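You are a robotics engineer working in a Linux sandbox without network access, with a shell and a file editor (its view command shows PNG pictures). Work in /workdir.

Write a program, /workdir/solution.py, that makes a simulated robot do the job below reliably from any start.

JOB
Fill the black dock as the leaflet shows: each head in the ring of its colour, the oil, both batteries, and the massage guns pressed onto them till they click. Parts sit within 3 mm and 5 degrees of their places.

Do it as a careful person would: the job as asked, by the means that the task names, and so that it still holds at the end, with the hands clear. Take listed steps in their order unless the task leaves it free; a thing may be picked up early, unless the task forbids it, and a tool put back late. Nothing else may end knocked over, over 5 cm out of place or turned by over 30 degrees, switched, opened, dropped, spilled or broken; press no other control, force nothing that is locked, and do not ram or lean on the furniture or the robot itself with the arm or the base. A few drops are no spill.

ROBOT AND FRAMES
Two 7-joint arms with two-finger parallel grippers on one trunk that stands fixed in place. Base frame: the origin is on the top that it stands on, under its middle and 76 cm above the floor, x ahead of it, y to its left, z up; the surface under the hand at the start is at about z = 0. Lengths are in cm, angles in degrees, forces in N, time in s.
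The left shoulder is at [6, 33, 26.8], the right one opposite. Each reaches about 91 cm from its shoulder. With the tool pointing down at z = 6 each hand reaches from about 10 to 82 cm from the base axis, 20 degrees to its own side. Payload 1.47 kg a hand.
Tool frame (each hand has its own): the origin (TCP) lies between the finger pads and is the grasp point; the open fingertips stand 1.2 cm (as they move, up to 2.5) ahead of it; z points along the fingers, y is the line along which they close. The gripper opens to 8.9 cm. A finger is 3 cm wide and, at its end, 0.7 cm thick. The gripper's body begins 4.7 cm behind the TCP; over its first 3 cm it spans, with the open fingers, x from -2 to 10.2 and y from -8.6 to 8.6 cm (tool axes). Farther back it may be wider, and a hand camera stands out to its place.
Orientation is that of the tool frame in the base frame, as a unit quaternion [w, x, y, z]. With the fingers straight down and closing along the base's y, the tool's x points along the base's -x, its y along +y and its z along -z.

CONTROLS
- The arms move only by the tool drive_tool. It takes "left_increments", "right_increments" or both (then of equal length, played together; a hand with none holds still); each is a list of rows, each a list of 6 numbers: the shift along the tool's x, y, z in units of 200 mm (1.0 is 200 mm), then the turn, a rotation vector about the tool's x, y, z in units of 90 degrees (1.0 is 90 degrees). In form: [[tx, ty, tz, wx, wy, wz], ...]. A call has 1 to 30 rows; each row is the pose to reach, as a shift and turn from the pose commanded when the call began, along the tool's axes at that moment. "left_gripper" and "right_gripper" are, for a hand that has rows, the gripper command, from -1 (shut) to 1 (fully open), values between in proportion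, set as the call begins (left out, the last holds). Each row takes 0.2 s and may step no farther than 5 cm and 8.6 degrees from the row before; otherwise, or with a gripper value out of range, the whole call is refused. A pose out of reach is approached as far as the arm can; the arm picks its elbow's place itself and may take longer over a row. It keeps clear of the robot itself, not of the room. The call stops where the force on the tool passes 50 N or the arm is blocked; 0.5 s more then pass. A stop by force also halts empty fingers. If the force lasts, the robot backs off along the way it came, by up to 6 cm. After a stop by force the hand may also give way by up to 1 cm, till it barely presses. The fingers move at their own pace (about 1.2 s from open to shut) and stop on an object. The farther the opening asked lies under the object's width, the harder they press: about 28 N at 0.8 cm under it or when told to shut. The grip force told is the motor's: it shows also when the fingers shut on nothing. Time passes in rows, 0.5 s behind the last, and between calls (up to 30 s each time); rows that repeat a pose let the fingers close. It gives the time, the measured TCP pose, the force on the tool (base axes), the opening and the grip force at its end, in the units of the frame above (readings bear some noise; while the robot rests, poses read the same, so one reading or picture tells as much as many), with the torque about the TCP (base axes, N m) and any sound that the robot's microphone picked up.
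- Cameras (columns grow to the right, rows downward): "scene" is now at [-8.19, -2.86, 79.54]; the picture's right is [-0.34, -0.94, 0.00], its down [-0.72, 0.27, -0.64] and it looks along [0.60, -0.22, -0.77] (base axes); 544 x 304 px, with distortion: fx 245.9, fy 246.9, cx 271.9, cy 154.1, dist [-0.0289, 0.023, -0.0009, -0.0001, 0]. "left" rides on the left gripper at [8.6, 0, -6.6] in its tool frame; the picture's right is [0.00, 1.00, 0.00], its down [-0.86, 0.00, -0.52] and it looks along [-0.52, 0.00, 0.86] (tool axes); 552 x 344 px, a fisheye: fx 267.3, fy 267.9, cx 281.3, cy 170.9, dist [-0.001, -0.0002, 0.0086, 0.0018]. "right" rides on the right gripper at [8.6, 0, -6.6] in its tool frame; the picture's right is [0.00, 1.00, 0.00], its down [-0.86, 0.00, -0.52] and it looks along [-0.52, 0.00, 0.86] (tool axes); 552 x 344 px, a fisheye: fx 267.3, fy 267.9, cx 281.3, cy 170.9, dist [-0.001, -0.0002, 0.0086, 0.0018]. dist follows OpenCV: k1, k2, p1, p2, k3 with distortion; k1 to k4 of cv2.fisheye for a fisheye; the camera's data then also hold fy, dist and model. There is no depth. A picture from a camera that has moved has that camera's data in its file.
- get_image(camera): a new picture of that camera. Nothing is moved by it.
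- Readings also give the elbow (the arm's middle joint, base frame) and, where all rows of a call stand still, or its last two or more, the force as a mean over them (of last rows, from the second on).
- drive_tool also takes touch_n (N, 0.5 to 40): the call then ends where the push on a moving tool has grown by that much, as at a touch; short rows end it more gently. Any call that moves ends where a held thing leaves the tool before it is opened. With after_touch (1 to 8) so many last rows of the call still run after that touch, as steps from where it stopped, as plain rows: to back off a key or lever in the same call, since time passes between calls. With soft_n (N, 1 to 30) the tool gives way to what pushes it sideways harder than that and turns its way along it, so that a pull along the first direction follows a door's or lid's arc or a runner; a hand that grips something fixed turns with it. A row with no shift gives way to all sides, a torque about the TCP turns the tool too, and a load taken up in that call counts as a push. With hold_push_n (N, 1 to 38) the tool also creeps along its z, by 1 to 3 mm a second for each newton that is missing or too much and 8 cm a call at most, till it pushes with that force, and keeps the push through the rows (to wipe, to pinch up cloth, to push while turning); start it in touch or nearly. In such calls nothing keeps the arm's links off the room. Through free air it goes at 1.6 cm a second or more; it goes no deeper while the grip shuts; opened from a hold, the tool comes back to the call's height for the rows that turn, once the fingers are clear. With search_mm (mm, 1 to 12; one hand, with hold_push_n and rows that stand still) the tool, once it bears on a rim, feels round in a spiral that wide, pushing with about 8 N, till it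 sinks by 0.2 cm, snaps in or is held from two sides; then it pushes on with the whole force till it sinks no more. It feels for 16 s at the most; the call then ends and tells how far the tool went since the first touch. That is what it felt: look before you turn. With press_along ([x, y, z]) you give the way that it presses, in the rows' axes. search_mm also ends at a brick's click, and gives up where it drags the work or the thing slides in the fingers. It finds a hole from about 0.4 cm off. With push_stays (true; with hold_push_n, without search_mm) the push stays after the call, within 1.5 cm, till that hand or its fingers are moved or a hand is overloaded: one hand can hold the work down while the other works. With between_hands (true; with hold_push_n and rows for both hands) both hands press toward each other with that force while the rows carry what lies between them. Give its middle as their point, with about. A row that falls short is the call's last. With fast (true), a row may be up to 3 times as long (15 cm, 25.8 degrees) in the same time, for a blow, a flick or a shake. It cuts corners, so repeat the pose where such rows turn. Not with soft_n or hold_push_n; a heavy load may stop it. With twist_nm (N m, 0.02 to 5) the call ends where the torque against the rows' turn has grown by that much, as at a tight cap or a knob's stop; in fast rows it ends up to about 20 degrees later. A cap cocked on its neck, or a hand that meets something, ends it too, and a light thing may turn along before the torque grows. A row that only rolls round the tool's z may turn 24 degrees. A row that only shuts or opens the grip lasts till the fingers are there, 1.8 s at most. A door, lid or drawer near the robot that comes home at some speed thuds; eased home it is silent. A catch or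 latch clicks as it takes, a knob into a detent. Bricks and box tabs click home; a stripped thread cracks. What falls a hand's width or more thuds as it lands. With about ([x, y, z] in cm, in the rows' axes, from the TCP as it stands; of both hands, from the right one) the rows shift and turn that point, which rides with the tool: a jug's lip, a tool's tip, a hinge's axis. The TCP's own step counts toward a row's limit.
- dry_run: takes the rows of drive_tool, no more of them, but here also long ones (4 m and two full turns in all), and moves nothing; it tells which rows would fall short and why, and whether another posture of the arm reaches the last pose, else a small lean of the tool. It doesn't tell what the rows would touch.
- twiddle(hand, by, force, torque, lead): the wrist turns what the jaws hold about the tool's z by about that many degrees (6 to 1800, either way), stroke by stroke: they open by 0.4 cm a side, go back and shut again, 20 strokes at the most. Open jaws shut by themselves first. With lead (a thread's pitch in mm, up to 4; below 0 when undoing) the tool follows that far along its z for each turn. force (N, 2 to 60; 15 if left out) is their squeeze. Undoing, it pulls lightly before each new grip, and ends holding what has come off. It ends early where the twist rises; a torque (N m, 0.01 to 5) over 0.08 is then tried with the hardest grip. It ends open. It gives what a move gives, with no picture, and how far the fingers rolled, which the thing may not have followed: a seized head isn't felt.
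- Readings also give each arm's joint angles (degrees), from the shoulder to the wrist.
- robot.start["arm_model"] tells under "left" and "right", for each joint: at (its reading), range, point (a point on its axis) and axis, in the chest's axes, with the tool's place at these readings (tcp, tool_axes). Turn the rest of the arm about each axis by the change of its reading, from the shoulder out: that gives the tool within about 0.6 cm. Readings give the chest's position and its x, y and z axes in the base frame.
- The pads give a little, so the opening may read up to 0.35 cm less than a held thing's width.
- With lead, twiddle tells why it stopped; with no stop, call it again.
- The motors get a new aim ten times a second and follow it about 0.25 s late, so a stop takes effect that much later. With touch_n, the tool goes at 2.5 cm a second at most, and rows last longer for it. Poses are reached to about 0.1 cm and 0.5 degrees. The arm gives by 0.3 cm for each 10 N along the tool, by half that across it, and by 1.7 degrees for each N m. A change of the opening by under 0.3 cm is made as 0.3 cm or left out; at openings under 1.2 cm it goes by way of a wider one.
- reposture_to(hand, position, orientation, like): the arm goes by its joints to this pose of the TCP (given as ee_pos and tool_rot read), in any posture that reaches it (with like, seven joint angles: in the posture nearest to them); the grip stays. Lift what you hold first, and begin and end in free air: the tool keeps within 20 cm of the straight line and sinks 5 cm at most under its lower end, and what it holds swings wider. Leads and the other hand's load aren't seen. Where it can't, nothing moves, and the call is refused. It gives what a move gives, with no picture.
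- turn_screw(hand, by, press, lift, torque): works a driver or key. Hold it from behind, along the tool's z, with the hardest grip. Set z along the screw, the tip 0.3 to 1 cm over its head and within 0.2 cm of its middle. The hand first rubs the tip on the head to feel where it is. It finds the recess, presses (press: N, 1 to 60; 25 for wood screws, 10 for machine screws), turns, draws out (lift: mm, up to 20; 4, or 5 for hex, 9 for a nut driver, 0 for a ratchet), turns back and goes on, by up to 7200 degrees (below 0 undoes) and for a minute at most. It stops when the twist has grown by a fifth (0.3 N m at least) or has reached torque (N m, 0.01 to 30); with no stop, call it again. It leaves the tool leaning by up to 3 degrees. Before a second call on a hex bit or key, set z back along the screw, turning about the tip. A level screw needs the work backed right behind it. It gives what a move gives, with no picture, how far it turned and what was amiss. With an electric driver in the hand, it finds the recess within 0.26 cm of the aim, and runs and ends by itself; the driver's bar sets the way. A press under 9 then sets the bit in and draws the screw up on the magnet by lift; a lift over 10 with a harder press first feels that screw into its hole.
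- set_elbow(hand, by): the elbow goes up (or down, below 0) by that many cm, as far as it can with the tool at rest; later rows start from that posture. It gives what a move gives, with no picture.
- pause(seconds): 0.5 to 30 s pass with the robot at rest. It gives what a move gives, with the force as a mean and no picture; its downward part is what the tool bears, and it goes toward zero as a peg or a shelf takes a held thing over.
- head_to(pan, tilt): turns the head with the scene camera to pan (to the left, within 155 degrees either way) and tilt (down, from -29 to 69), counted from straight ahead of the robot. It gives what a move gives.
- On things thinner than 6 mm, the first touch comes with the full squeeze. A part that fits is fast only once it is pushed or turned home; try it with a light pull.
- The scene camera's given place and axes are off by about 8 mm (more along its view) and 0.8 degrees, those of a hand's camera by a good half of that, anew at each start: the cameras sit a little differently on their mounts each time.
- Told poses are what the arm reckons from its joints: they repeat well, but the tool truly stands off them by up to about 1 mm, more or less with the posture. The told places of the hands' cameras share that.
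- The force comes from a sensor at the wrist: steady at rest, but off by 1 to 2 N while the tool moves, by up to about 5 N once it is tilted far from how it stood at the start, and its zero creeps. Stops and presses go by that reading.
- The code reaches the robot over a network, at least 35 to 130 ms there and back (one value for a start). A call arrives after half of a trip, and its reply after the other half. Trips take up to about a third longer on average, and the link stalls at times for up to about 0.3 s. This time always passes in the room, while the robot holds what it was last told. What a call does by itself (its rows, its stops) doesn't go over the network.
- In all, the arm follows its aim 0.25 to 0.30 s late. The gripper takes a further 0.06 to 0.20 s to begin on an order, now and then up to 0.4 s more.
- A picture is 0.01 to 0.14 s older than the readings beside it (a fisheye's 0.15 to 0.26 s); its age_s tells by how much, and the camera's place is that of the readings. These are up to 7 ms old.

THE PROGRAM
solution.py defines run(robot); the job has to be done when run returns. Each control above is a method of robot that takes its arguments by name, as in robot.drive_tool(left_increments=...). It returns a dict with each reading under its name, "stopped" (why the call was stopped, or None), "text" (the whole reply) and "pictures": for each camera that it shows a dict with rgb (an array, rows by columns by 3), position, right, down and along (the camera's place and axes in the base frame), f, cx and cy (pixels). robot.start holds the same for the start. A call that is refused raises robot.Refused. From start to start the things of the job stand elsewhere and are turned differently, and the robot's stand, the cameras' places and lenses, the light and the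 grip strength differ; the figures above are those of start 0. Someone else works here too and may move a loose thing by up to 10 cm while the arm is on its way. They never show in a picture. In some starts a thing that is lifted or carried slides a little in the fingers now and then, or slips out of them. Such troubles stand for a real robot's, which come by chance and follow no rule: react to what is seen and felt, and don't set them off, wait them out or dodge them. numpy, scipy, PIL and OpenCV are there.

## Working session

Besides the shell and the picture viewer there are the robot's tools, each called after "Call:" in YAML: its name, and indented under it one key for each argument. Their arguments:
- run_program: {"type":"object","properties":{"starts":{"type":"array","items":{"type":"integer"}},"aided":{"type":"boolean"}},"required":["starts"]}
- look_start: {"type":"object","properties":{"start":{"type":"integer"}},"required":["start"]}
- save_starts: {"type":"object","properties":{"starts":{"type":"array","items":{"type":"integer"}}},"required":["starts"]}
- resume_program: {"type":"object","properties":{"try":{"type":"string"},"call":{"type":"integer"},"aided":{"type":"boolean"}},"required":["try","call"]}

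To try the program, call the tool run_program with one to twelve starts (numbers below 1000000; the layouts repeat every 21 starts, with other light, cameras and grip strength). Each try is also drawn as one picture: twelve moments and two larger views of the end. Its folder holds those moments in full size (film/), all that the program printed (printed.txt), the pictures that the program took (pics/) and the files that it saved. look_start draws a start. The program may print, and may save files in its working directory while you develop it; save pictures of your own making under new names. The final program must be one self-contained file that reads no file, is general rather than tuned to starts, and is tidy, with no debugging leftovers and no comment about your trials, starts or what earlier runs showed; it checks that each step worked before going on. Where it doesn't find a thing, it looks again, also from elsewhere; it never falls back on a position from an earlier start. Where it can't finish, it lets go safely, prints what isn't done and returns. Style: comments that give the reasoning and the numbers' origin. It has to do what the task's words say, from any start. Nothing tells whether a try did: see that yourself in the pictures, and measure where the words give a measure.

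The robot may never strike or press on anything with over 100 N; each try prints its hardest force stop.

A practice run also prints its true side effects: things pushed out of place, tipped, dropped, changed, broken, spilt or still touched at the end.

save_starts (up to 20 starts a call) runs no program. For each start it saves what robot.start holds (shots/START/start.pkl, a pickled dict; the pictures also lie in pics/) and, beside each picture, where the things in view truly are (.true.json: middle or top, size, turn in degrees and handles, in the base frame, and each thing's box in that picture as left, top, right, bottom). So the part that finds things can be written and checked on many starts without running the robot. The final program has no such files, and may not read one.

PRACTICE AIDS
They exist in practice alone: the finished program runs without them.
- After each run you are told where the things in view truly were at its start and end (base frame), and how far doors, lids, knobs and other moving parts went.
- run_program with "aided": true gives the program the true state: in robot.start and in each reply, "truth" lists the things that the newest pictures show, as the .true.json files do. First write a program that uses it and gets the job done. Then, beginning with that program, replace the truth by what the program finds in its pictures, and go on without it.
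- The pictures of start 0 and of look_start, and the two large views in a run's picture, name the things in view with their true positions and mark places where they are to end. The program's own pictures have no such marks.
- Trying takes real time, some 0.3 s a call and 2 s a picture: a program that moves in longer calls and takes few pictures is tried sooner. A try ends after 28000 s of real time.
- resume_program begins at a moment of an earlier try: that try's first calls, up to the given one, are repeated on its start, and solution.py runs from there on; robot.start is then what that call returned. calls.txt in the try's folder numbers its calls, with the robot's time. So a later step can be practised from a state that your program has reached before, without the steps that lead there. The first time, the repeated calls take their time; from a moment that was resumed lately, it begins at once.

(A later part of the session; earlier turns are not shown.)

```bash
cd /workdir; sed -n 1,520p solution.py
```

```text
"""Fills the massage guns' dock: six heads, the oil, two batteries and two guns.

Every thing is modelled by its shape and colours and found by fitting that model to pictures from
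the hand cameras. A part is taken with a grip that also lets it into its place, measured again in
the fingers and lowered till it bears. A gun is then pressed till its click is heard. What is
believed is checked by a picture before and after each step, and sought anew where it is wrong.
"""
import collections
import contextlib
import copy
import functools
import heapq
import itertools

import cv2
import numpy as np
from scipy.spatial import ConvexHull, cKDTree
from scipy.spatial.transform import Rotation

# ---------------------------------------------------------------------------------------------
# Geometry. Lengths are in cm, angles in degrees, poses are 4 x 4 matrices.
# ---------------------------------------------------------------------------------------------

X, Y, Z = np.eye(3)


def unit(v):
    return v / (np.linalg.norm(v, axis=-1, keepdims=True) + 1e-12)


def pose(position=(0, 0, 0), axes=np.eye(3)):
    result = np.eye(4)
    result[:3, :3], result[:3, 3] = axes, position
    return result


def turn(axis, degrees):
    return pose(axes=Rotation.from_rotvec(axis * np.radians(degrees)).as_matrix())


def inverse(p):
    return pose(-p[:3, 3] @ p[:3, :3], p[:3, :3].T)


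def apply(p, points):
    return points @ p[:3, :3].T + p[:3, 3]


def apply_all(poses, point):
    return poses[:, :3, :3] @ point + poses[:, :3, 3]


def spin(p):
    """A pose's turn as a rotation vector, in radians."""
    return Rotation.from_matrix(p[:3, :3]).as_rotvec()


def angle_between(a, b):
    return np.degrees(np.arccos(np.clip(unit(a) @ unit(b), -1, 1)))


def heading(v):
    return np.degrees(np.arctan2(v[1], v[0]))


def wrap(degrees, period=360):
    return (degrees + period / 2) % period - period / 2


def gap(a, b):
    """The distance and the angle between two poses."""
    cosine = (np.trace(a[:3, :3].T @ b[:3, :3]) - 1) / 2
    return np.linalg.norm(a[:3, 3] - b[:3, 3]), np.degrees(np.arccos(np.clip(cosine, -1, 1)))


class Solid:
    """A convex piece of one colour, kept as its corners and as the planes of its faces."""

    def __init__(self, colour, corners):
        hull = ConvexHull(corners)
        self.colour = colour
        self.corners = hull.points[hull.vertices]
        self.triangles = hull.points[hull.simplices]
        self.normals = hull.equations[:, :3]
        self.planes = np.unique(hull.equations.round(4), axis=0)
        self.centre = (self.corners.min(0) + self.corners.max(0)) / 2
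        self.radius = np.linalg.norm(self.corners - self.centre, axis=1).max()

    def distance(self, points):
        """How far points lie outside (below 0: inside); off a corner it errs on the near side."""
        return (points @ self.planes[:, :3].T + self.planes[:, 3]).max(1)

    def entry(self, eye, rays):
        """How far from the eye each ray enters the piece (inf: it passes by)."""
        depth = np.full(len(rays), np.inf)
        to_centre = self.centre - eye
        near = np.flatnonzero(to_centre @ to_centre - (rays @ to_centre) ** 2 < self.radius ** 2)
        if len(near):
            slope = rays[near] @ self.planes[:, :3].T + 1e-12
            reach = -(self.planes[:, :3] @ eye + self.planes[:, 3]) / slope
            first = np.where(slope < 0, reach, 0).max(1)
            last = np.where(slope > 0, reach, np.inf).min(1)
            depth[near] = np.where(first < last, first, np.inf)
        return depth

    def sample(self, spacing):
        """Points about that far apart on the surface, and their normals."""
        points, normals = [], []
        for (a, b, c), normal in zip(self.triangles, self.normals):
            count = int(max(np.linalg.norm(b - a), np.linalg.norm(c - a)) / spacing * 2) + 2
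            u, v = (np.mgrid[:count, :count].reshape(2, -1, 1) + 0.3) / count
            points.append((a + u * (b - a) + v * (c - a))[(u + v)[:, 0] < 1])
            normals.append(np.tile(normal, (len(points[-1]), 1)))
        points, normals = np.vstack(points), np.vstack(normals)
        cells = np.c_[np.floor(points / spacing), np.round(0.8 * normals)]
        keep = np.unique(cells, axis=0, return_index=True)[1]
        return points[keep], normals[keep]


def section(z, width, depth, corner=None):
    """A level outline about the z axis: an ellipse, or a rectangle with rounded corners."""
    a = np.radians(np.arange(28) * 360 / 28 + 180 / 28)
    c, s = np.cos(a), np.sin(a)
    if corner is None:
        return np.c_[width / 2 * c, depth / 2 * s, np.full(28, z)] * [1.004, 1.004, 1]
    return np.c_[np.sign(c) * (width / 2 - corner) + corner * c,
                 np.sign(s) * (depth / 2 - corner) + corner * s, np.full(28, z)]


def loft(colour, sections, at=np.eye(4)):
    return Solid(colour, apply(at, np.vstack([section(*s) for s in sections])))


def lathe(colour, profile, at=np.eye(4)):
    """A turned piece from (height, radius) pairs."""
    return loft(colour, [(z, 2 * r, 2 * r) for z, r in profile], at)


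def egg(z, radius, half_height, start=-80):
    """The profile of an ellipsoid, from the latitude start to its top."""
    a = np.radians(np.linspace(start, 84, 10))
    return list(zip(z + half_height * np.sin(a), radius * np.cos(a)))


def block(colour, xs, ys, zs):
    return Solid(colour, np.array(list(itertools.product(xs, ys, zs)), float))


# ---------------------------------------------------------------------------------------------
# The things of the job, as measured from pictures and by touch. Each has its origin under its
# middle (a gun: under its handle) and its z upward when it stands as it does in the dock.
# ---------------------------------------------------------------------------------------------

class Shape:
    """Convex pieces, and points spread evenly over their outer surface.

    key: the colour by which it is sought. period: the turn about z after which it looks the
    same (0: it is round). rests: the ways it can lie besides standing, as turns from upright.
    yaws: the turns at which it is sought, if not all.
    """

    def __init__(self, solids, key=None, period=360, rests=(), spacing=0.4, yaws=None):
        self.solids, self.key, self.period, self.yaws = solids, key, period, yaws
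        self.rests = [np.eye(4)] + [turn(*rest) for rest in rests]
        self.corners = np.vstack([solid.corners for solid in solids])
        self.centre = (self.corners.min(0) + self.corners.max(0)) / 2
        self.radius = np.linalg.norm(self.corners - self.centre, axis=1).max()
        self.height = self.corners[:, 2].max()
        self.spacing = spacing

    def skin(self):
        """Points on the outer surface, their normals and their colours."""
        points, normals, colours = [], [], []
        for solid in self.solids:
            p, n = solid.sample(self.spacing)
            bare = np.ones(len(p), bool)
            for other in self.solids:
                if other is not solid:
                    bare &= other.distance(p + 0.01 * n) > 0
            points.append(p[bare])
            normals.append(n[bare])
            colours += [solid.colour] * bare.sum()
        return np.vstack(points), np.vstack(normals), np.array(colours)

    def marks(self):
        """Some 200 points of the skin. Small patches and the key colour count for more."""
        colours = self.skin[2]
        groups = [np.flatnonzero(colours == colour) for colour in sorted(set(colours) - {''})]
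        shares = np.array([len(group) ** 0.5 for group in groups])
        key = sorted(set(colours) - {''}).index(self.key)
        shares[key] = max(shares[key], 0.4 * shares.sum())
        draw = np.random.default_rng(0)
        keep = np.hstack([draw.permutation(group)[:int(200 * share / shares.sum())]
                          for group, share in zip(groups, shares)])
        return [values[keep] for values in self.skin]

    def halo(self):
        """Some 200 points outside the shape's hull, at various distances, and their normals."""
        hull = Solid('', np.vstack([solid.corners for solid in self.solids if solid.colour]))
        points, normals = hull.sample(self.spacing)
        flanks = 1 + 9 * (abs(normals[:, 2]) < 0.7)     # they make the outline as seen from above
        keep = np.random.default_rng(0).choice(len(points), 200, p=flanks / flanks.sum())
        away = np.linspace(0.5, 4, 200)[:, None] * self.spacing
        return points[keep] + away * normals[keep], normals[keep]


def head(colour, crown, period=0, rests=((Y, 90), (Y, 180))):
    """All heads share a black stem and a collar of their own colour."""
    stem = lathe('black', [(0, 0.55), (0.2, 0.7), (2.2, 0.7)])
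    collar = lathe(colour, [(2.2, 1.1), (3.0, 1.1)])
    return Shape([stem, collar] + crown, colour, period, rests)


def rod(colour, start, end, radius):
    sphere = lathe(colour, egg(0, radius, radius)).corners
    return Solid(colour, np.r_[sphere + start, sphere + end])


def fork_crown():
    crown = [rod('blue', (-1.05, 0, 3.43), (1.05, 0, 3.43), 0.61)]
    for side in (-1, 1):
        crown += [rod('blue', (side * 1.05, 0, 3.43), (side * 1.41, 0, 4.0), 0.61),
                  rod('blue', (side * 1.41, 0, 4.0), (side * 1.41, 0, 5.7), 0.62),
                  lathe('blue', egg(5.74, 0.77, 0.77), pose((side * 1.41, 0, 0)))]
    return crown


BARREL_HEIGHT = 8.6
BARREL = pose((0, 0, BARREL_HEIGHT)) @ turn(X, 90)      # its z runs toward the nose, the gun's -y
BATTERY_SHOULDER = 5.5

SHAPES = {
    'cushion': head('white', [
        lathe('white', [(3.0, 1.3), (3.35, 1.73), (3.95, 1.73), (4.25, 1.4)]),
        lathe('white', [(4.15, 1.4), (4.45, 1.75), (5.15, 1.75), (5.45, 1.4)]),
        lathe('white', [(5.35, 1.4), (5.65, 1.69), (5.88, 1.69), (6.1, 1.47)])]),
    'wedge': head('yellow', [loft('yellow', [(2.9, 2.1, 2.1), (4.0, 3.65, 2.27), (5.3, 4.07, 1.25),
                                             (6.37, 4.24, 0.5, 0.15)])], 180, [(X, 88)]),
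    'fork': head('blue', fork_crown(), 180, [(X, 95)]),
    'bullet': head('red', [lathe('red', egg(4.1, 1.2, 2.74, -24))], rests=[(Y, 90)]),
    'flat': head('green', [lathe('green', [(3.0, 1.1), (3.55, 1.88), (4.86, 1.88), (5.17, 1.73)])]),
    'ball': head('orange', [lathe('orange', egg(4.8, 2.09, 2.09, -62) + egg(4.8, 2.09, 2.09, -54))],
                 rests=[(Y, 72)]),
    'oil': Shape([lathe('purple', [(0, 1.6), (0.1, 1.7), (2.55, 1.7)]),
                  lathe('white', [(2.55, 1.7), (7.1, 1.7)]),
                  lathe('purple', [(7.1, 1.7), (7.5, 1.66), (8.2, 1.38), (8.4, 0.8)]),
                  lathe('white', [(8.4, 1.05), (9.95, 1.05)])], 'purple', 0, [(Y, 90)]),
    'battery': Shape([loft('teal', [(0, 3.4, 4.0, 0.85), (BATTERY_SHOULDER, 3.4, 4.0, 0.85)]),
                      loft('black', [(BATTERY_SHOULDER, 2.18, 2.76, 0.4), (7.0, 2.18, 2.76, 0.4),
                                     (7.2, 2.0, 2.56, 0.4)]),
                      block('', (-0.7, 0.7), (-0.8, 0.8), (7.2, 7.22))],
                     'teal', 180, [(X, 90), (Y, 90)]),
    'gun': Shape([loft('black', [(0, 3.42, 4.06, 0.95), (4.3, 3.28, 3.7, 0.95)]),
                  loft('black', [(4.3, 3.28, 3.7, 0.95), (7.6, 3.42, 4.06, 0.95)]),
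                  lathe('grey', [(-5.2, 1.5), (-4.85, 2.42), (1.25, 2.5)], BARREL),
                  lathe('teal', [(1.25, 2.5), (1.7, 2.5)], BARREL),
                  lathe('grey', [(1.7, 2.5), (3.1, 2.5), (4.05, 2.17), (4.75, 1.47)], BARREL),
                  lathe('steel', [(4.75, 1.02), (6.15, 1.02)], BARREL),
                  lathe('black', [(-5.22, 1.5), (-5.2, 1.5)], BARREL)],
                 'teal', 360, [(Y, 90), (Y, -90), (X, -90)], 0.5),
}

# The dock's places in the leaflet's order. All holes end 0.8 cm over the table. In these poses
# the fork and the wedge lie along their row and the guns' noses point at the heads.
DOCK_TOP = 2.8
HOLE_FLOOR = 0.8
RINGS = {'cushion': (7.5, -1.4), 'wedge': (0, -1.4), 'fork': (-7.5, -1.4),
         'bullet': (7.5, -7.2), 'flat': (0, -7.2), 'ball': (-7.5, -7.2)}
WELL = (0, 6.0)
POCKETS = [(7.5, 6.0), (-7.5, 6.0)]
PLACES = ([(kind, pose((*xy, HOLE_FLOOR))) for kind, xy in [*RINGS.items(), ('oil', WELL)]]
          + [('battery', pose((*xy, HOLE_FLOOR))) for xy in POCKETS]
          + [('gun', pose((*xy, HOLE_FLOOR + BATTERY_SHOULDER))) for xy in POCKETS])


def dock_solids():
    """The slab, with rings and holes laid on it as thin discs. A blank colour may look any way."""
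    solids = [block('slate', (-11.8, 11.8), (-10, 10), (0, DOCK_TOP))]
    rings = [(SHAPES[kind].key, xy, 1.68, 1.0) for kind, xy in RINGS.items()]
    for colour, xy, outer, inner in rings + [('', WELL, 2.1, 1.85)]:
        at = pose((*xy, DOCK_TOP))
        solids += [lathe(colour, [(0, outer), (0.02, outer)], at),
                   lathe('black', [(0, inner), (0.04, inner)], at)]
    return solids + [loft('', [(0, 4.1, 4.7, 1), (0.02, 4.1, 4.7, 1)], pose((*xy, DOCK_TOP)))
                     for xy in POCKETS]


def tray_solids():
    """The floor, a peg for a gun, three sockets for heads on the far side, and the rim."""
    solids = [loft('tray', [(0, 27.2, 17.7, 1.2), (0.4, 27.2, 17.7, 1.2)]),
              block('tray', (-2.1, 2.1), (3, 5), (0, 1.9))]
    solids += [lathe('tray', [(0, 1.15), (1.9, 1.15)], pose((x, -4.7, 0))) for x in (-8, 0, 8)]
    for side in (-1, 1):
        solids += [block('tray', (-12.8, 12.8), (side * 8.4, side * 8.85), (0, 1.3)),
                   block('tray', (side * 13.15, side * 13.6), (-8.1, 8.1), (0, 1.3))]
    return solids


def leaflet_solids():
    """A board that leans back on a strut, told by how its foot stands out against the table."""
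    board = [Solid(colour, np.array([(x, y, z) for x in (-21, 21) for y, z in outline]))
             for colour, outline in (('paper', ((-9.65, 0), (-6.7, 5), (-6.7, 0))),
                                     ('', ((-6.7, 0), (-6.7, 5), (6.2, 26.5), (9.65, 0))))]
    return board + [block('table', (-23, 23), (-12.5, -8), (0, 0.02)),
                    block('', (-24, 24), (-13.5, -7), (0, 0.01))]


SHAPES['dock'] = Shape(dock_solids(), 'slate', spacing=0.6)
SHAPES['tray'] = Shape(tray_solids(), 'tray', 180, spacing=0.8)
# The leaflet stands on the robot's side of the table and faces the work.
SHAPES['leaflet'] = Shape(leaflet_solids(), 'paper', spacing=1.0, yaws=range(50, 131, 5))


class Thing:
    def __init__(self, kind, where, shape=None):
        self.kind, self.pose, self.shape = kind, where, shape or SHAPES[kind]
        self.riders = []            # the things that go along when this one is moved
        self.false_alarms = 0       # how often it was thought gone and then found where it had been

    def move_to(self, where):
        for rider in self.riders:
            rider.pose = where @ inverse(self.pose) @ rider.pose
        self.pose = where

    @property
    def centre(self):
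        return apply(self.pose, self.shape.centre)

    @property
    def tilt(self):
        return angle_between(self.pose[:3, 2], Z)

    @property
    def lies(self):
        """Does it stand neither on its foot nor on its crown?"""
        return 0.5 < self.tilt < 179.5

    @property
    def points(self):
        return apply(self.pose, self.shape.skin[0])

    def distance(self, points):
        local = apply(inverse(self.pose), points)
        return np.min([solid.distance(local) for solid in self.shape.solids], axis=0)


def floor_under(points, scene):
    """The height of what a part would stand on at these points."""
    floors = np.zeros(len(points))
    for thing in scene:
        if thing.kind in ('tray', 'dock'):
            base = thing.shape.solids[0]
            inside = base.distance(apply(inverse(thing.pose), points) * (1, 1, 0) + base.centre) < 0
            floors[inside] = base.corners[:, 2].max()
    return floors


# ---------------------------------------------------------------------------------------------
# The arms: kinematics, the room that they take up, and moves.
# ---------------------------------------------------------------------------------------------

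# The joints of an arm stretched upward, from its shoulder (robot.start["arm_model"]). They turn
# about z and y by turns; the left arm counts its z joints the other way round.
SHOULDERS = {'left': np.array([6, 33, 26.79]), 'right': np.array([6, -33, 26.79])}
JOINT_SIGNS = {'left': np.array([-1, 1, -1, 1, -1, 1, -1]), 'right': np.ones(7)}
JOINT_POINTS = np.array([(0, 0, 0), (0, 0, 0), (0, 0, 29.3), (5.25, 0, 29.3), (-2.5, 0, 63.55),
                         (-2.5, 0, 63.55), (-10.1, 0, 73.25)])
JOINT_AXES = np.array([Z, Y, Z, Y, Z, Y, Z])
STRETCHED_TOOL = pose((-10.1, 0, 88.24)) @ turn(Z, 180)
# The joints' ranges less 8 degrees: at a limit the robot swings its elbow to make up for it.
# It does so too where the wrist (joint 6) is straight, so that is kept bent. So is the elbow
# (joint 4, straight at 23 degrees), which is also kept up (joint 3).
JOINT_LOW = np.array([-167, -108, -70, 45, -130, 10, -167])
JOINT_HIGH = np.array([167, 110, 70, 165, 130, 140, 167])
# The links' housings as chains of spheres: joint that carries them, radius, line of centres.
# In long reaches the first passes close over the leaflet.
HOUSINGS = [(1, 5.6, [(0, 6, 0), (0, 6, 8), (0, 0, 9), (0, 0, 20)]),
            (2, 4.8, [(0, 0, 20), (4, 0, 29), (5.25, -6, 29.3)]),
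            (3, 4.6, [(5.25, -10, 29.3), (-1.5, -9, 41), (-2.5, 0, 42), (-2.5, 0, 48)]),
            (4, 4.2, [(-2.5, 0, 48), (-2.5, -4, 63)]),
            (5, 4.3, [(-2.5, 0, 63.5), (-10.1, 0, 64), (-10.1, 0, 72)])]
SPHERES = [(joint, radius, point) for joint, radius, line in HOUSINGS
           for a, b in zip(line, line[1:]) for point in np.linspace(a, b, 4)]
SPHERE_JOINTS, SPHERE_RADII, SPHERE_CENTRES = map(np.array, zip(*SPHERES))

BACK = -13              # no camera sees behind the robot, so the elbows keep ahead of this x
FULL_OPENING = 8.9
OVER_LOOSE_PARTS = 15   # a gun in a tray reaches up to 11.5 cm, the fingertips 2.5 cm below the TCP
DOWN = turn(Y, 180)
TINTS = np.arange(-0.8, 1.2, 0.02)      # steps for the logarithms of red over green and over blue


def link_poses(side, joints):
    angles = np.radians(joints) * JOINT_SIGNS[side]
    steps = np.tile(np.eye(4), (7, 1, 1))
    steps[:, :3, :3] = Rotation.from_rotvec(JOINT_AXES * angles[:, None]).as_matrix()
    steps[:, :3, 3] = JOINT_POINTS - np.einsum('nij,nj->ni', steps[:, :3, :3], JOINT_POINTS)
    steps[0, :3, 3] += SHOULDERS[side]
    return np.array(list(itertools.accumulate(steps, np.matmul)))


def housings(side, joints):
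    links = link_poses(side, joints)[SPHERE_JOINTS]
    return np.einsum('nij,nj->ni', links[:, :3, :3], SPHERE_CENTRES) + links[:, :3, 3]


def follow(side, joints, path):
    """The joint angles along a path, or None if the arm cannot go it.

    The robot takes the least joint motion that does each step, so the same is done here. A joint
    that begins outside its bounds may stay there, but not go farther.
    """
    postures = []
    low, high = np.minimum(JOINT_LOW, joints - 1), np.maximum(JOINT_HIGH, joints + 1)
    for goal in path:
        for _ in range(6):
            links = link_poses(side, joints)
            tool = links[-1] @ STRETCHED_TOOL
            error = np.r_[(goal[:3, 3] - tool[:3, 3]) / 100, spin(goal @ inverse(tool))]
            if np.abs(error).max() < 2e-3:
                break
            axes = np.einsum('nij,nj->ni', links[:, :3, :3], JOINT_AXES)
            points = np.einsum('nij,nj->ni', links[:, :3, :3], JOINT_POINTS) + links[:, :3, 3]
            jacobian = np.c_[np.cross(axes, tool[:3, 3] - points) / 100, axes].T * JOINT_SIGNS[side]
            step = jacobian.T @ np.linalg.solve(jacobian @ jacobian.T + 1e-5 * np.eye(6), error)
            joints = joints + np.degrees(step)
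        else:
            return None
        if (joints < low).any() or (joints > high).any():
            return None
        postures.append(joints)
    return postures


def fingertip(opening):
    """How far the fingertips stand ahead of the TCP: they swing on links 5.5 cm long."""
    return np.sqrt(5.5 ** 2 - (opening / 2 - 0.9) ** 2) - 3.0


@functools.lru_cache(None)
def gripper(tenths):
    """The gripper in the tool frame, opened by so many tenths of a cm."""
    inner, tip = tenths / 20, fingertip(tenths / 10)
    solids = [block('robot', (-2.5, 2.5), (-5.2, 5.2), (-9, -4.7)),
              block('robot', (-3.8, 3.8), (-5.2, 5.2), (-15, -7)),
              block('robot', (-6, -3), (-1.8, 1.8), (-12, -8)),
              block('robot', (3.8, 8), (-1.5, 1.5), (-13, -9.5)),
              block('robot', (7.5, 11.5), (-1.6, 1.6), (-10.5, -6.4))]
    fingers = []
    for side in (-1, 1):
        for half_width, outline in (
                (1.6, [(0, 0), (0.75, 0), (1.4, -1.3), (1.4, -4), (0, -4)]),
                (1.3, [(0, -3.9), (1.6, -3.3), (4.9, -7), (4.9, -8.5), (-1, -7)])):
            fingers.append(Solid('robot', np.array([(x, side * (inner + y), tip + z)
                                                    for x in (-half_width, half_width)
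                                                    for y, z in outline])))
    return Shape(fingers), Shape(solids, spacing=1.0)


def gripper_points(opening):
    return np.vstack([shape.skin[0] for shape in gripper(round(opening * 10))])


def hand_pose(position, yaw, lean=(0, 0, 0)):
    """A tool that points down, turned by yaw (180: its camera away from the robot), then leant."""
    leaning = Rotation.from_rotvec(lean, degrees=True).as_matrix()
    return pose(position, leaning) @ turn(Z, yaw) @ DOWN


def yaw_and_lean(tool):
    lean = unit(np.cross(-Z, tool[:3, 2])) * angle_between(-Z, tool[:3, 2])
    return heading(Rotation.from_rotvec(-lean, degrees=True).apply(-tool[:3, 0])), lean


def shifted(p, by):
    return pose(by) @ p


def glide(start, goal, long_way=False, step=2.8):
    """Poses from start to goal, easing in and out.

    The fastest step is 1.5 times the mean one, so that rows keep under 5 cm and 8.6 degrees.
    """
    (yaw0, lean0), (yaw1, lean1) = yaw_and_lean(start), yaw_and_lean(goal)
    swing = wrap(yaw1 - yaw0)
    swing -= 360 * np.sign(swing) * long_way
    shift = goal[:3, 3] - start[:3, 3]
    count = int(max(np.linalg.norm(shift) / step,
                    (abs(swing) + np.linalg.norm(lean1 - lean0)) / 5.4)) + 2
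    t = np.arange(1, count + 1) / count
    return [hand_pose(start[:3, 3] + s * shift, yaw0 + s * swing, lean0 + s * (lean1 - lean0))
            for s in t * t * (3 - 2 * t)]


class Room:
    """Tells how far the robot keeps from the table, a set of things and loose points."""

    FAR = 1.6       # no wider gap is ever asked for

    def __init__(self, things, points):
        self.things = things
        clouds = [thing.points for thing in things] + [points]
        self.owners = np.repeat(np.arange(len(clouds)), [len(cloud) for cloud in clouds])
        self.tree = cKDTree(np.vstack(clouds))

    def clearance(self, points):
        distance, nearest = self.tree.query(points, distance_upper_bound=self.FAR)
        least = min(distance.min(), points[:, 2].min(), self.FAR)
        # Close to a thing its skin's points are too far apart to tell, so its faces are asked.
        close, owners = points[distance < 1], self.owners[nearest[distance < 1]]
        for owner in np.unique(owners[owners < len(self.things)]):
            least = min(least, self.things[owner].distance(close[owners == owner]).min())
        return least

    def arm_clearance(self, side, joints):
        centres = housings(side, joints)
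        to_things = self.tree.query(centres, distance_upper_bound=10)[0]
```

```bash
cd /workdir; sed -n 520,1000p solution.py
```

```text
        to_things = self.tree.query(centres, distance_upper_bound=10)[0]
        return (np.array([to_things, centres[:, 2], centres[:, 0] - BACK]) - SPHERE_RADII).min()


def narrowness(clearance):
    """The cost of passing something by so little; 1 cm covers all errors of model and sight."""
    return 60 * max(1 - clearance, 0)


# A way to go, the tool's pose and the posture at which it all ends, and what it costs.
Route = collections.namedtuple('Route', 'path end cost')


def best_route(goals, route_to, most_cost=np.inf):
    """The goal and its route that cost least together. goals: (cost, goal) by rising cost."""
    best = None
    for cost, goal in goals:
        if cost >= most_cost:
            break
        route = route_to(goal)
        if route and cost + route.cost < most_cost:
            best, most_cost = (goal, route), cost + route.cost
    return best


class Setback(Exception):
    """A step did not work; the robot looks again and tries anew."""


class Arm:
    # Where an arm waits: over its own side, high enough to clear the leaflet (26.5 cm) even
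    # where reposture_to sinks by 5 cm, and with the elbow up.
    HOMES = {'left': ((45, 40, 36), (-10, -15, 0, 112, 0, 84, -10)),
             'right': ((48, -48, 36), (-20, -5, 0, 102, 0, 83, -20))}

    def __init__(self, robot, side, readings):
        self.robot, self.side, self.readings = robot, side, readings
        self.home = hand_pose(self.HOMES[side][0], 180)
        self.mount = np.eye(4)      # the camera's true pose from its told one
        self.calibrated = False
        self.tints = np.zeros((len(TINTS) - 1,) * 2)    # how often the camera has seen each
        self.load = None            # the Thing in the fingers
        self.hold = None            # its pose in the tool frame
        self.width = None           # the opening at which the fingers met it
        self.clicks = 0             # how many have been heard while this arm was at work

    def bulk_at_home(self):
        """Points round the waiting arm and its foot. The robot keeps its arms some 2 cm apart."""
        foot = SHOULDERS[self.side] - np.outer((0, 7, 14, 21), Z)
        centres = np.vstack([housings(self.side, np.array(self.HOMES[self.side][1])), foot])
        radii = np.r_[SPHERE_RADII, [7] * len(foot)] + 2
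        ways = unit(np.array(list(itertools.product((-1, 0, 1), repeat=3))))
        return np.vstack([apply(self.home, gripper_points(FULL_OPENING)[::10])]
                         + [centres + np.outer(radii, way) for way in ways])

    def reading(self, name):
        return np.array(self.readings[f'{self.side}_{name}'], float)

    @property
    def tool(self):
        w, x, y, z = self.reading('tool_rot')
        return pose(self.reading('ee_pos'), Rotation.from_quat([x, y, z, w]).as_matrix())

    @property
    def joints(self):
        return self.reading('joint angles')

    @property
    def opening(self):
        return float(np.clip(self.reading('width'), 0, FULL_OPENING))

    @property
    def slipped(self):
        """Has the load left the pads? While it is held, the opening varies by 0.2 cm at most."""
        return bool(self.load) and self.opening < self.width - 0.5

    def check_grip(self):
        if self.slipped:
            raise Setback(f'the {self.load.kind} has slipped out')

    def call(self, control, **arguments):
        reply = getattr(self.robot, control)(**arguments)
        self.readings.update(reply)
        self.clicks += 'snap' in str(reply.get('heard'))
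        return reply

    def drive(self, path, opening=None, **options):
        """Send the tool along poses. Returns the last reply, which tells of any stop."""
        if opening is not None:
            options[f'{self.side}_gripper'] = float(np.clip(2 * opening / FULL_OPENING - 1, -1, 1))
        base = self.tool
        for first in range(0, len(path), 30):
            steps = [inverse(base) @ p for p in path[first:first + 30]]
            rows = [[*(step[:3, 3] / 20).tolist(), *(spin(step) / (np.pi / 2)).tolist()]
                    for step in steps]
            reply = self.call('drive_tool', **{f'{self.side}_increments': rows}, **options)
            base = base @ steps[-1]
            # A call that falls short tells of no stop, but the next rows would begin elsewhere.
            if reply['stopped'] or gap(self.tool, base)[0] > 1:
                break
        return reply

    def go(self, path, opening=None):
        """Go through free air. The last pose is repeated till the arm has caught up with it."""
        self.check_grip()
        stopped = self.drive(path + [path[-1]] * 2, opening)['stopped']
        if stopped:
            raise Setback(stopped)
        if gap(self.tool, path[-1])[0] > 1:
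            raise Setback(f'the {self.side} arm fell short of a pose')

    def move(self, goal, opening=None):
        self.go(glide(self.tool, goal), opening)

    def feel(self, goal, force, step=0.5):
        """Go straight toward goal till something is met. Returns how much of the way is left."""
        start = self.tool
        count = int(gap(start, goal)[0] / step) + 1
        self.drive([pose(p, goal[:3, :3]) for p in
                    np.linspace(start[:3, 3], goal[:3, 3], count + 1)[1:]] + [goal], touch_n=force)
        return (goal[:3, 3] - self.tool[:3, 3]) @ unit(goal[:3, 3] - start[:3, 3])

    def feel_for_hole(self, force):
        """Presses the load down on the rim that it has met, and feels round till it sinks in."""
        self.drive([self.tool] * 3, hold_push_n=force, search_mm=4,
                   press_along=(-self.tool[2, :3]).tolist())

    def set_fingers(self, opening):
        self.drive([self.tool] * 2, opening)

    def raise_elbow(self):
        """Round trips of the hand let the elbow sag to one side, which shows in the third joint."""
        if abs(self.joints[2]) > 25:
            with contextlib.suppress(self.robot.Refused):
                self.call('set_elbow', hand=self.side, by=30)

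    def unfold(self):
        """Rise and go home by the joints, which also puts the elbow back up."""
        position, joints = self.HOMES[self.side]
        x, y, z, w = Rotation.from_matrix(self.home[:3, :3]).as_quat().tolist()
        risen = shifted(self.tool, Z * max(position[2] - self.tool[2, 3], 0))
        with contextlib.suppress(self.robot.Refused):
            self.drive(glide(self.tool, risen), None if self.load else FULL_OPENING)
            self.call('reposture_to', hand=self.side, position=list(position),
                      orientation=[w, x, y, z], like=list(joints))

    def strain(self, tools):
        """A cost for leaning and for twisting the wrist, for many tool poses at once.

        It is endless out of reach: the wrist, 24.7 cm behind the TCP, gets 69 cm from the shoulder.
        """
        tools = np.reshape(tools, (-1, 4, 4))
        wrists = apply_all(tools, -24.7 * Z) - SHOULDERS[self.side]
        leans = np.degrees(np.arccos(np.clip(-tools[:, 2, 2], -1, 1)))
        twists = wrap(heading([tools[:, 0, 0] - tools[:, 1, 1], tools[:, 1, 0] + tools[:, 0, 1]])
                      - heading(wrists.T))
        return np.where(np.linalg.norm(wrists, axis=1) < 69,
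                        leans ** 2 / 30 + twists ** 2 / 400, np.inf)

    def route(self, onward, room, opening, load=None, start=None):
        """A way up, across as low as is clear, and down, from which the poses onward can be gone.

        load: points of a carried thing in the tool frame. start: a pose and posture to begin at.
        """
        (tool, joints), goal = start or (self.tool, self.joints), onward[0]
        points = gripper_points(opening)[::5]
        if load is not None:
            points = np.vstack([points, load[::3]])
        # Where the hand starts or ends close to something, it must at least come no closer.
        least = min([0.7] + [room.clearance(apply(p, points)) for p in (tool, goal)]) - 0.2
        # A load is carried low in case it slips; an empty hand clears all that may have been moved.
        lowest = max(goal[2, 3], OVER_LOOSE_PARTS if load is None else 0)
        for long_way in (False, True):
            for height in lowest + np.arange(0, max(38 - lowest, 1), 2):
                up, over = (shifted(p, Z * max(height - p[2, 3], 0)) for p in (tool, goal))
                across = glide(up, over, long_way)
                if any(room.clearance(apply(p, points)) < 1.5 for p in across):
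                    continue
                path = ((glide(tool, up) if height > tool[2, 3] else []) + across
                        + (glide(over, goal) if height > goal[2, 3] else []))
                postures = follow(self.side, joints, path + onward)
                if postures is None:
                    break
                # On its way, the arm must come no closer to anything than where it starts or works.
                # Its spheres stand up to 0.5 cm out of its housings, and the leaflet's far edge is
                # only known to 1 cm, so a plan may overlap by that.
                gaps = [room.arm_clearance(self.side, q) for q in postures]
                at_work = min(gaps[len(path):])
                if at_work < -1.5:
                    break
                if (min(gaps) > min(gaps[0], at_work, 1) - 0.2
                        and all(room.clearance(apply(p, points)) > least for p in path)):
                    return Route(path, (onward[-1], postures[-1]), narrowness(at_work))
        return None


# ---------------------------------------------------------------------------------------------
# Seeing with the hand cameras. Colours tell roughly where a thing is; fitting its outline to the
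# picture's edges then places it to a few tenths of a millimetre.
# ---------------------------------------------------------------------------------------------

# Hue from, hue to and least saturation of the bright colours. The table's wood has a hue of
# about 38 and a saturation under 0.5.
HUES = {'red': (-20, 12, 0.4), 'orange': (12, 36, 0.62), 'yellow': (36, 70, 0.58),
        'green': (95, 156, 0.3), 'teal': (156, 198, 0.28), 'blue': (200, 245, 0.36),
        'purple': (248, 315, 0.24)}
LABELS = ['unseen', 'wood', 'black', 'dark', 'light', 'white', *HUES]
# How well each label of a pixel goes with a thing's colour, in light and in shade.
LOOKS = {'black': {'black': 1, 'dark': 0.85}, 'slate': {'dark': 1, 'black': 0.9, 'light': 0.6},
         'grey': {'light': 1, 'white': 1, 'dark': 1}, 'tray': {'light': 1, 'white': 1, 'dark': 1},
         'steel': {'light': 1, 'white': 1, 'dark': 1, 'black': 1, 'wood': 0.5},
         'white': {'white': 1, 'light': 0.75, 'dark': 0.3},
         'paper': {'light': 1, 'white': 1, 'dark': 0.9, 'black': 0.8}, 'table': {'wood': 1},
         **{colour: {colour: 1} for colour in HUES}}
MATCH = {colour: np.array([looks.get(label, 0) for label in LABELS])
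         for colour, looks in LOOKS.items()}
LIT_WOOD = np.array([1.0, 0.89, 0.69])      # the table's colour where the grey trays look grey
TABLE = ((20, -95), (76, 45))               # the part of the table that the arms can work on
FIELD = 295                                 # pixels from the centre: beyond is the fisheye's rim


def on_table(points):
    return ((points[:, :2] > TABLE[0]) & (points[:, :2] < TABLE[1])).all(1)


def thinned(points, spacing):
    return points[np.unique(np.round(points / spacing), axis=0, return_index=True)[1]]


def balanced(picture, tally):
    """The picture freed of its camera's cast and exposure, with the lit wood as the reference.

    A cast can make grey look like wood. But most pixels are of one of these two tints, and no
    cast changes the step between them. tally counts the tints in all of a camera's pictures.
    """
    rgb = picture.astype(np.float32) / 255
    sample = cv2.resize(rgb, None, fx=0.25, fy=0.25, interpolation=cv2.INTER_AREA).reshape(-1, 3)
    sample = sample[sample.min(1) > 0.3 * np.median(sample)]
    tints = np.log(sample[:, :1] / sample[:, 1:])
    tally += np.histogram2d(*tints.T, bins=[TINTS, TINTS])[0]
    counts = cv2.GaussianBlur(tally, (0, 0), 1)
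    step = np.round(-np.log(LIT_WOOD[1:]) / (TINTS[1] - TINTS[0])).astype(int)
    pairs = counts * np.roll(counts, step, (0, 1))
    wood_tint = TINTS[list(np.unravel_index(pairs.argmax(), pairs.shape))]
    wood = sample[np.linalg.norm(tints - wood_tint, axis=1) < 0.15]
    if len(wood) < 150:     # hardly any table shows, so the exposure goes by the lighter pixels
        lit = np.percentile(sample, 80) / np.exp([0, *wood_tint])
    else:
        lit = np.median(wood[wood[:, 0] >= np.percentile(wood[:, 0], 60)], axis=0)
    return rgb * (LIT_WOOD / lit).astype(np.float32)


def label_pixels(rgb):
    hue, saturation, value = cv2.split(cv2.cvtColor(cv2.GaussianBlur(rgb, (0, 0), 0.7),
                                                    cv2.COLOR_RGB2HSV))
    # A white part is hardly lighter than a tray, so it is told by outshining what lies round it.
    around = cv2.medianBlur(np.clip(value * 150, 0, 255).astype(np.uint8), 81) / 150
    tests = {colour: ((hue - low) % 360 < high - low) & (saturation > least) & (value > 0.16)
             for colour, (low, high, least) in HUES.items()}
    tests.update(black=value < 0.3, wood=(abs(hue - 38) < 25) & (saturation > 0.21),
                 dark=value < 0.6, white=value > 1.14 * around)
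    return np.select(list(tests.values()), [LABELS.index(name) for name in tests],
                     LABELS.index('light'))


class View:
    """A picture from a hand's camera, with what that hand hides in it."""

    def __init__(self, picture, arm):
        self.arm, self.tool = arm, arm.tool
        self.rgb = balanced(picture['rgb'], arm.tints)
        self.labels = label_pixels(self.rgb)
        axes = Rotation.from_matrix(np.array([picture[k] for k in ('right', 'down', 'along')]).T)
        self.told = pose(picture['position'], axes.as_matrix())
        self.focal = np.array([picture['f'], picture['fy']])
        self.middle = np.array([picture['cx'], picture['cy']])
        self.lens = np.array(picture['dist'], float)
        self.blockers = [Thing('fingers', arm.tool, gripper(round(arm.opening * 10))[0])]
        if arm.load:
            self.blockers.append(Thing(arm.load.kind, arm.tool @ arm.hold))

    @property
    def camera(self):
        return self.told @ self.arm.mount

    @property
    def eye(self):
        return self.camera[:3, 3]

    def project(self, points):
        local = apply(inverse(self.camera), points)
        off_axis = np.hypot(local[..., 0], local[..., 1]) + 1e-9
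        angle = np.arctan2(off_axis, local[..., 2])
        bent = angle * np.polyval([*self.lens[::-1], 1], angle * angle)
        return local[..., :2] * (bent / off_axis)[..., None] * self.focal + self.middle

    def rays(self, pixels):
        flat = (pixels - self.middle) / self.focal
        bent = np.linalg.norm(flat, axis=1, keepdims=True)
        angle = bent / np.polyval([*self.lens[::-1], 1], bent * bent)
        return np.c_[unit(flat) * np.sin(angle), np.cos(angle)] @ self.camera[:3, :3].T

    def shows(self, pixels):
        # The gripper's body fills the lowest rows.
        height, width = self.labels.shape
        return ((pixels > 5).all(-1) & (pixels < (width - 6, height - 20)).all(-1)
                & (np.linalg.norm(pixels - self.middle, axis=-1) < FIELD))

    def labels_at(self, points):
        pixels = self.project(points)
        shown = self.shows(pixels)
        x, y = np.moveaxis(np.where(shown[..., None], pixels + 0.5, 0).astype(int), -1, 0)
        return self.labels[y, x] * shown

    def cast(self, points, things):
        """Where the line of sight to each point first meets a thing: distance, solid, colour."""
        rays = unit(points - self.eye)
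        depth = np.full(len(rays), np.inf)
        solids = np.full(len(rays), None)
        for thing in things:
            to_centre = thing.centre - self.eye
            near = np.flatnonzero(to_centre @ to_centre - (rays @ to_centre) ** 2
                                  < thing.shape.radius ** 2)
            if len(near):
                eye, local = apply(inverse(thing.pose), self.eye), rays[near] @ thing.pose[:3, :3]
                for solid in thing.shape.solids:
                    entry = solid.entry(eye, local)
                    nearer = entry < depth[near]
                    depth[near[nearer]], solids[near[nearer]] = entry[nearer], solid
        return depth, solids, np.array([s.colour if s else 'nothing' for s in solids], object)

    def without(self, things, but=()):
        """The view with the pixels blanked that these things account for, but for some colours."""
        height, width = self.labels.shape
        grid = np.stack(np.meshgrid(np.arange(1.5, width, 4), np.arange(1.5, height, 4)), -1)
        met = self.cast(self.eye + self.rays(grid.reshape(-1, 2)), things)[2]
        covered = np.uint8(~np.isin(met, ['nothing', *but])).reshape(grid.shape[:2])
        covered = cv2.resize(covered, (width, height), interpolation=cv2.INTER_NEAREST)
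        view = copy.copy(self)
        view.labels = np.where(cv2.dilate(covered, np.ones((5, 5), np.uint8)), 0, self.labels)
        return view

    def scene_for(self, thing, scene):
        hand = self.blockers[:1] if thing is self.arm.load else self.blockers
        return [thing] + hand + [other for other in scene if other is not thing]

    def outline(self, thing, scene):
        """Points where the thing's visible colours end, the outward normals there, the colours."""
        eye = apply(inverse(thing.pose), self.eye)
        points, normals, owners = [], [], []
        for solid in thing.shape.solids:
            sight = unit(solid.centre - eye)
            across = unit(np.cross(sight, (0.3, 0.5, 0.8)))
            rays = solid.corners - eye
            flat = (rays @ np.c_[across, np.cross(sight, across)]
                    / np.maximum(rays @ sight, 1e-3)[:, None])
            starts = solid.corners[cv2.convexHull(np.float32(flat), returnPoints=False)[:, 0]]
            ends = np.roll(starts, -1, 0)
            planes = np.cross(unit(starts - eye), unit(ends - eye))
            lengths = np.linalg.norm(planes, axis=1) * self.focal[0]
            total = np.cumsum(lengths)
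            at = np.arange(0, total[-1], max(2.5, total[-1] / 130))
            side = np.searchsorted(total, at, 'right')
            part = ((total[side] - at) / lengths[side])[:, None]
            points.append(starts[side] * part + ends[side] * (1 - part))
            normals.append(unit(planes[side]) * -np.sign(planes[side] @ sight)[:, None])
            owners += [solid] * len(side)
        points = apply(thing.pose, np.vstack(points))
        normals, owners = np.vstack(normals) @ thing.pose[:3, :3].T, np.array(owners)
        shown = self.shows(self.project(points))
        points, normals, owners = points[shown], normals[shown], owners[shown]
        pixel = normals * np.linalg.norm(points - self.eye, axis=1, keepdims=True) / self.focal[0]
        _, solids, colours = self.cast(np.r_[points - 0.7 * pixel, points + 2 * pixel],
                                       self.scene_for(thing, scene))
        inside, outside = np.split(colours, 2)
        keep = ((solids[:len(points)] == owners) & (inside != outside) & (outside != 'robot')
                & (inside != '') & (outside != ''))
        return points[keep], normals[keep], inside[keep]

    def edges(self, points, normals, colours, reach):
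        """Seeks an edge along each normal, within reach pixels, that has the colour on its inside.

        Returns its offset in pixels, its strength, and the pixels that a cm makes there.
        """
        pixels = self.project(points)
        outward = (self.project(points + 0.01 * normals) - pixels) / 0.01
        scale = np.linalg.norm(outward, axis=1)
        outward /= scale[:, None]
        offsets = np.arange(-reach - 2.25, reach + 2.3, 0.5)
        line = pixels[:, None] + outward[:, None] * offsets[:, None]
        sideways = outward[:, None, ::-1] * (1, -1)
        profile = sum(cv2.remap(self.rgb, (line + k * sideways).astype(np.float32), None,
                                cv2.INTER_CUBIC) for k in (-1, 0, 1)) / 3
        strength = np.linalg.norm(profile[:, 3:] - profile[:, :-3], axis=2)
        labels = cv2.remap(self.labels.astype(np.uint8), line.astype(np.float32), None,
                           cv2.INTER_NEAREST)
        inside = np.take_along_axis(np.array([MATCH[colour] for colour in colours]), labels, 1)
        offsets = offsets[:-3] + 0.75
        behind, beyond = (inside.take(np.arange(len(offsets)) + k, 1, mode='clip') for k in (-2, 7))
        # Where a hue goes on beyond an edge, that is only a face in shade.
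        beyond = beyond * np.isin(colours, list(HUES))[:, None]
        merit = strength * (0.25 + behind) * (1 - 0.8 * beyond)
        merit *= np.exp(-0.8 * (offsets / reach) ** 2)
        rows, best = np.arange(len(points)), merit.argmax(1)
        for _ in range(3):
            best = np.clip(best, 1, len(offsets) - 2)
            before, peak, after = (strength[rows, best + k] for k in (-1, 0, 1))
            found = offsets[best] + 0.5 * np.clip(
                0.5 * (before - after) / np.minimum(before - 2 * peak + after, -1e-6), -1, 1)
            best = best + (after > peak) - (before > peak).astype(int)
        return found, peak, scale


def nudge(changes):
    """The pose of a shift and a rotation vector; also for many at once."""
    poses = np.tile(np.eye(4), (*changes.shape[:-1], 1, 1))
    poses[..., :3, 3] = changes[..., :3]
    poses[..., :3, :3] = Rotation.from_rotvec(changes[..., 3:]).as_matrix()
    return poses


class Belief:
    """Where a thing is expected, and how far it may be off: cm and degrees along the given axes."""

    def __init__(self, thing, shifts, turns, axes=np.eye(3), centre=None):
        self.thing, self.expected = thing, thing.pose
        self.pivot = thing.shape.centre if centre is None else centre
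        self.weights = np.kron(np.eye(2), axes.T) / np.r_[shifts, np.radians(turns)][:, None]

    def error(self):
        return np.r_[apply(self.thing.pose, self.pivot) - apply(self.expected, self.pivot),
                     spin(self.thing.pose @ inverse(self.expected))]


def sliding(thing, rise=1e-3):
    return Belief(thing, (2, 2, rise), (1e-3, 1e-3, 15))


def tumbled(thing):
    return Belief(thing, (2, 2, 1), (15, 15, 15))


# The hands' cameras sit some 0.4 cm and 0.5 degrees off their told places.
MOUNT_WEIGHTS = np.diag(1 / np.r_[[0.4] * 3, np.radians([0.5] * 3)])
EDGE_NOISE = 1.0    # pixels; well above one point's scatter, as neighbours share their errors


def fit(beliefs, views, scene, reaches=(8, 5, 3, 2), calibrate=None):
    """Moves things till their outlines lie on the pictures' edges (Gauss-Newton).

    calibrate: an arm whose camera's mount is fitted along with them.
    """
    size = 6 * len(beliefs) + 6
    for reach in reaches:
        slopes, offsets, weights = [np.zeros((0, size))], [[]], [[]]
        priors, errors = np.eye(size), np.zeros(size)
        for i, belief in enumerate(beliefs):
            own = slice(6 * i, 6 * i + 6)
            priors[own, own], errors[own] = belief.weights, belief.error()
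            pivot = apply(belief.thing.pose, belief.pivot)
            for view in views:
                points, normals, colours = view.outline(belief.thing, scene)
                if len(points) == 0:
                    continue
                offset, strength, scale = view.edges(points, normals, colours, reach)
                slope = np.zeros((len(points), size))
                slope[:, own] = np.c_[normals, np.cross(points - pivot, normals)]
                if view.arm is calibrate:
                    axes, levers = view.camera[:3, :3], np.cross(points - view.eye, normals)
                    slope[:, -6:] = -np.c_[normals @ axes, levers @ axes]
                slopes.append(slope * scale[:, None])
                offsets.append(offset)
                weights.append(np.clip(strength / 0.2, 0, 1) ** 2 / EDGE_NOISE ** 2)
        if calibrate:
            priors[-6:, -6:] = MOUNT_WEIGHTS
            errors[-6:] = np.r_[calibrate.mount[:3, 3], spin(calibrate.mount)]
        slopes, offsets, weights = np.vstack(slopes), np.hstack(offsets), np.hstack(weights)
        stiffness, change = priors.T @ priors, np.zeros(size)
        for width in np.geomspace(reach, max(reach / 6, 0.5), 6):
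            trust = slopes.T * weights / (1 + ((offsets - slopes @ change) / width) ** 2)
```

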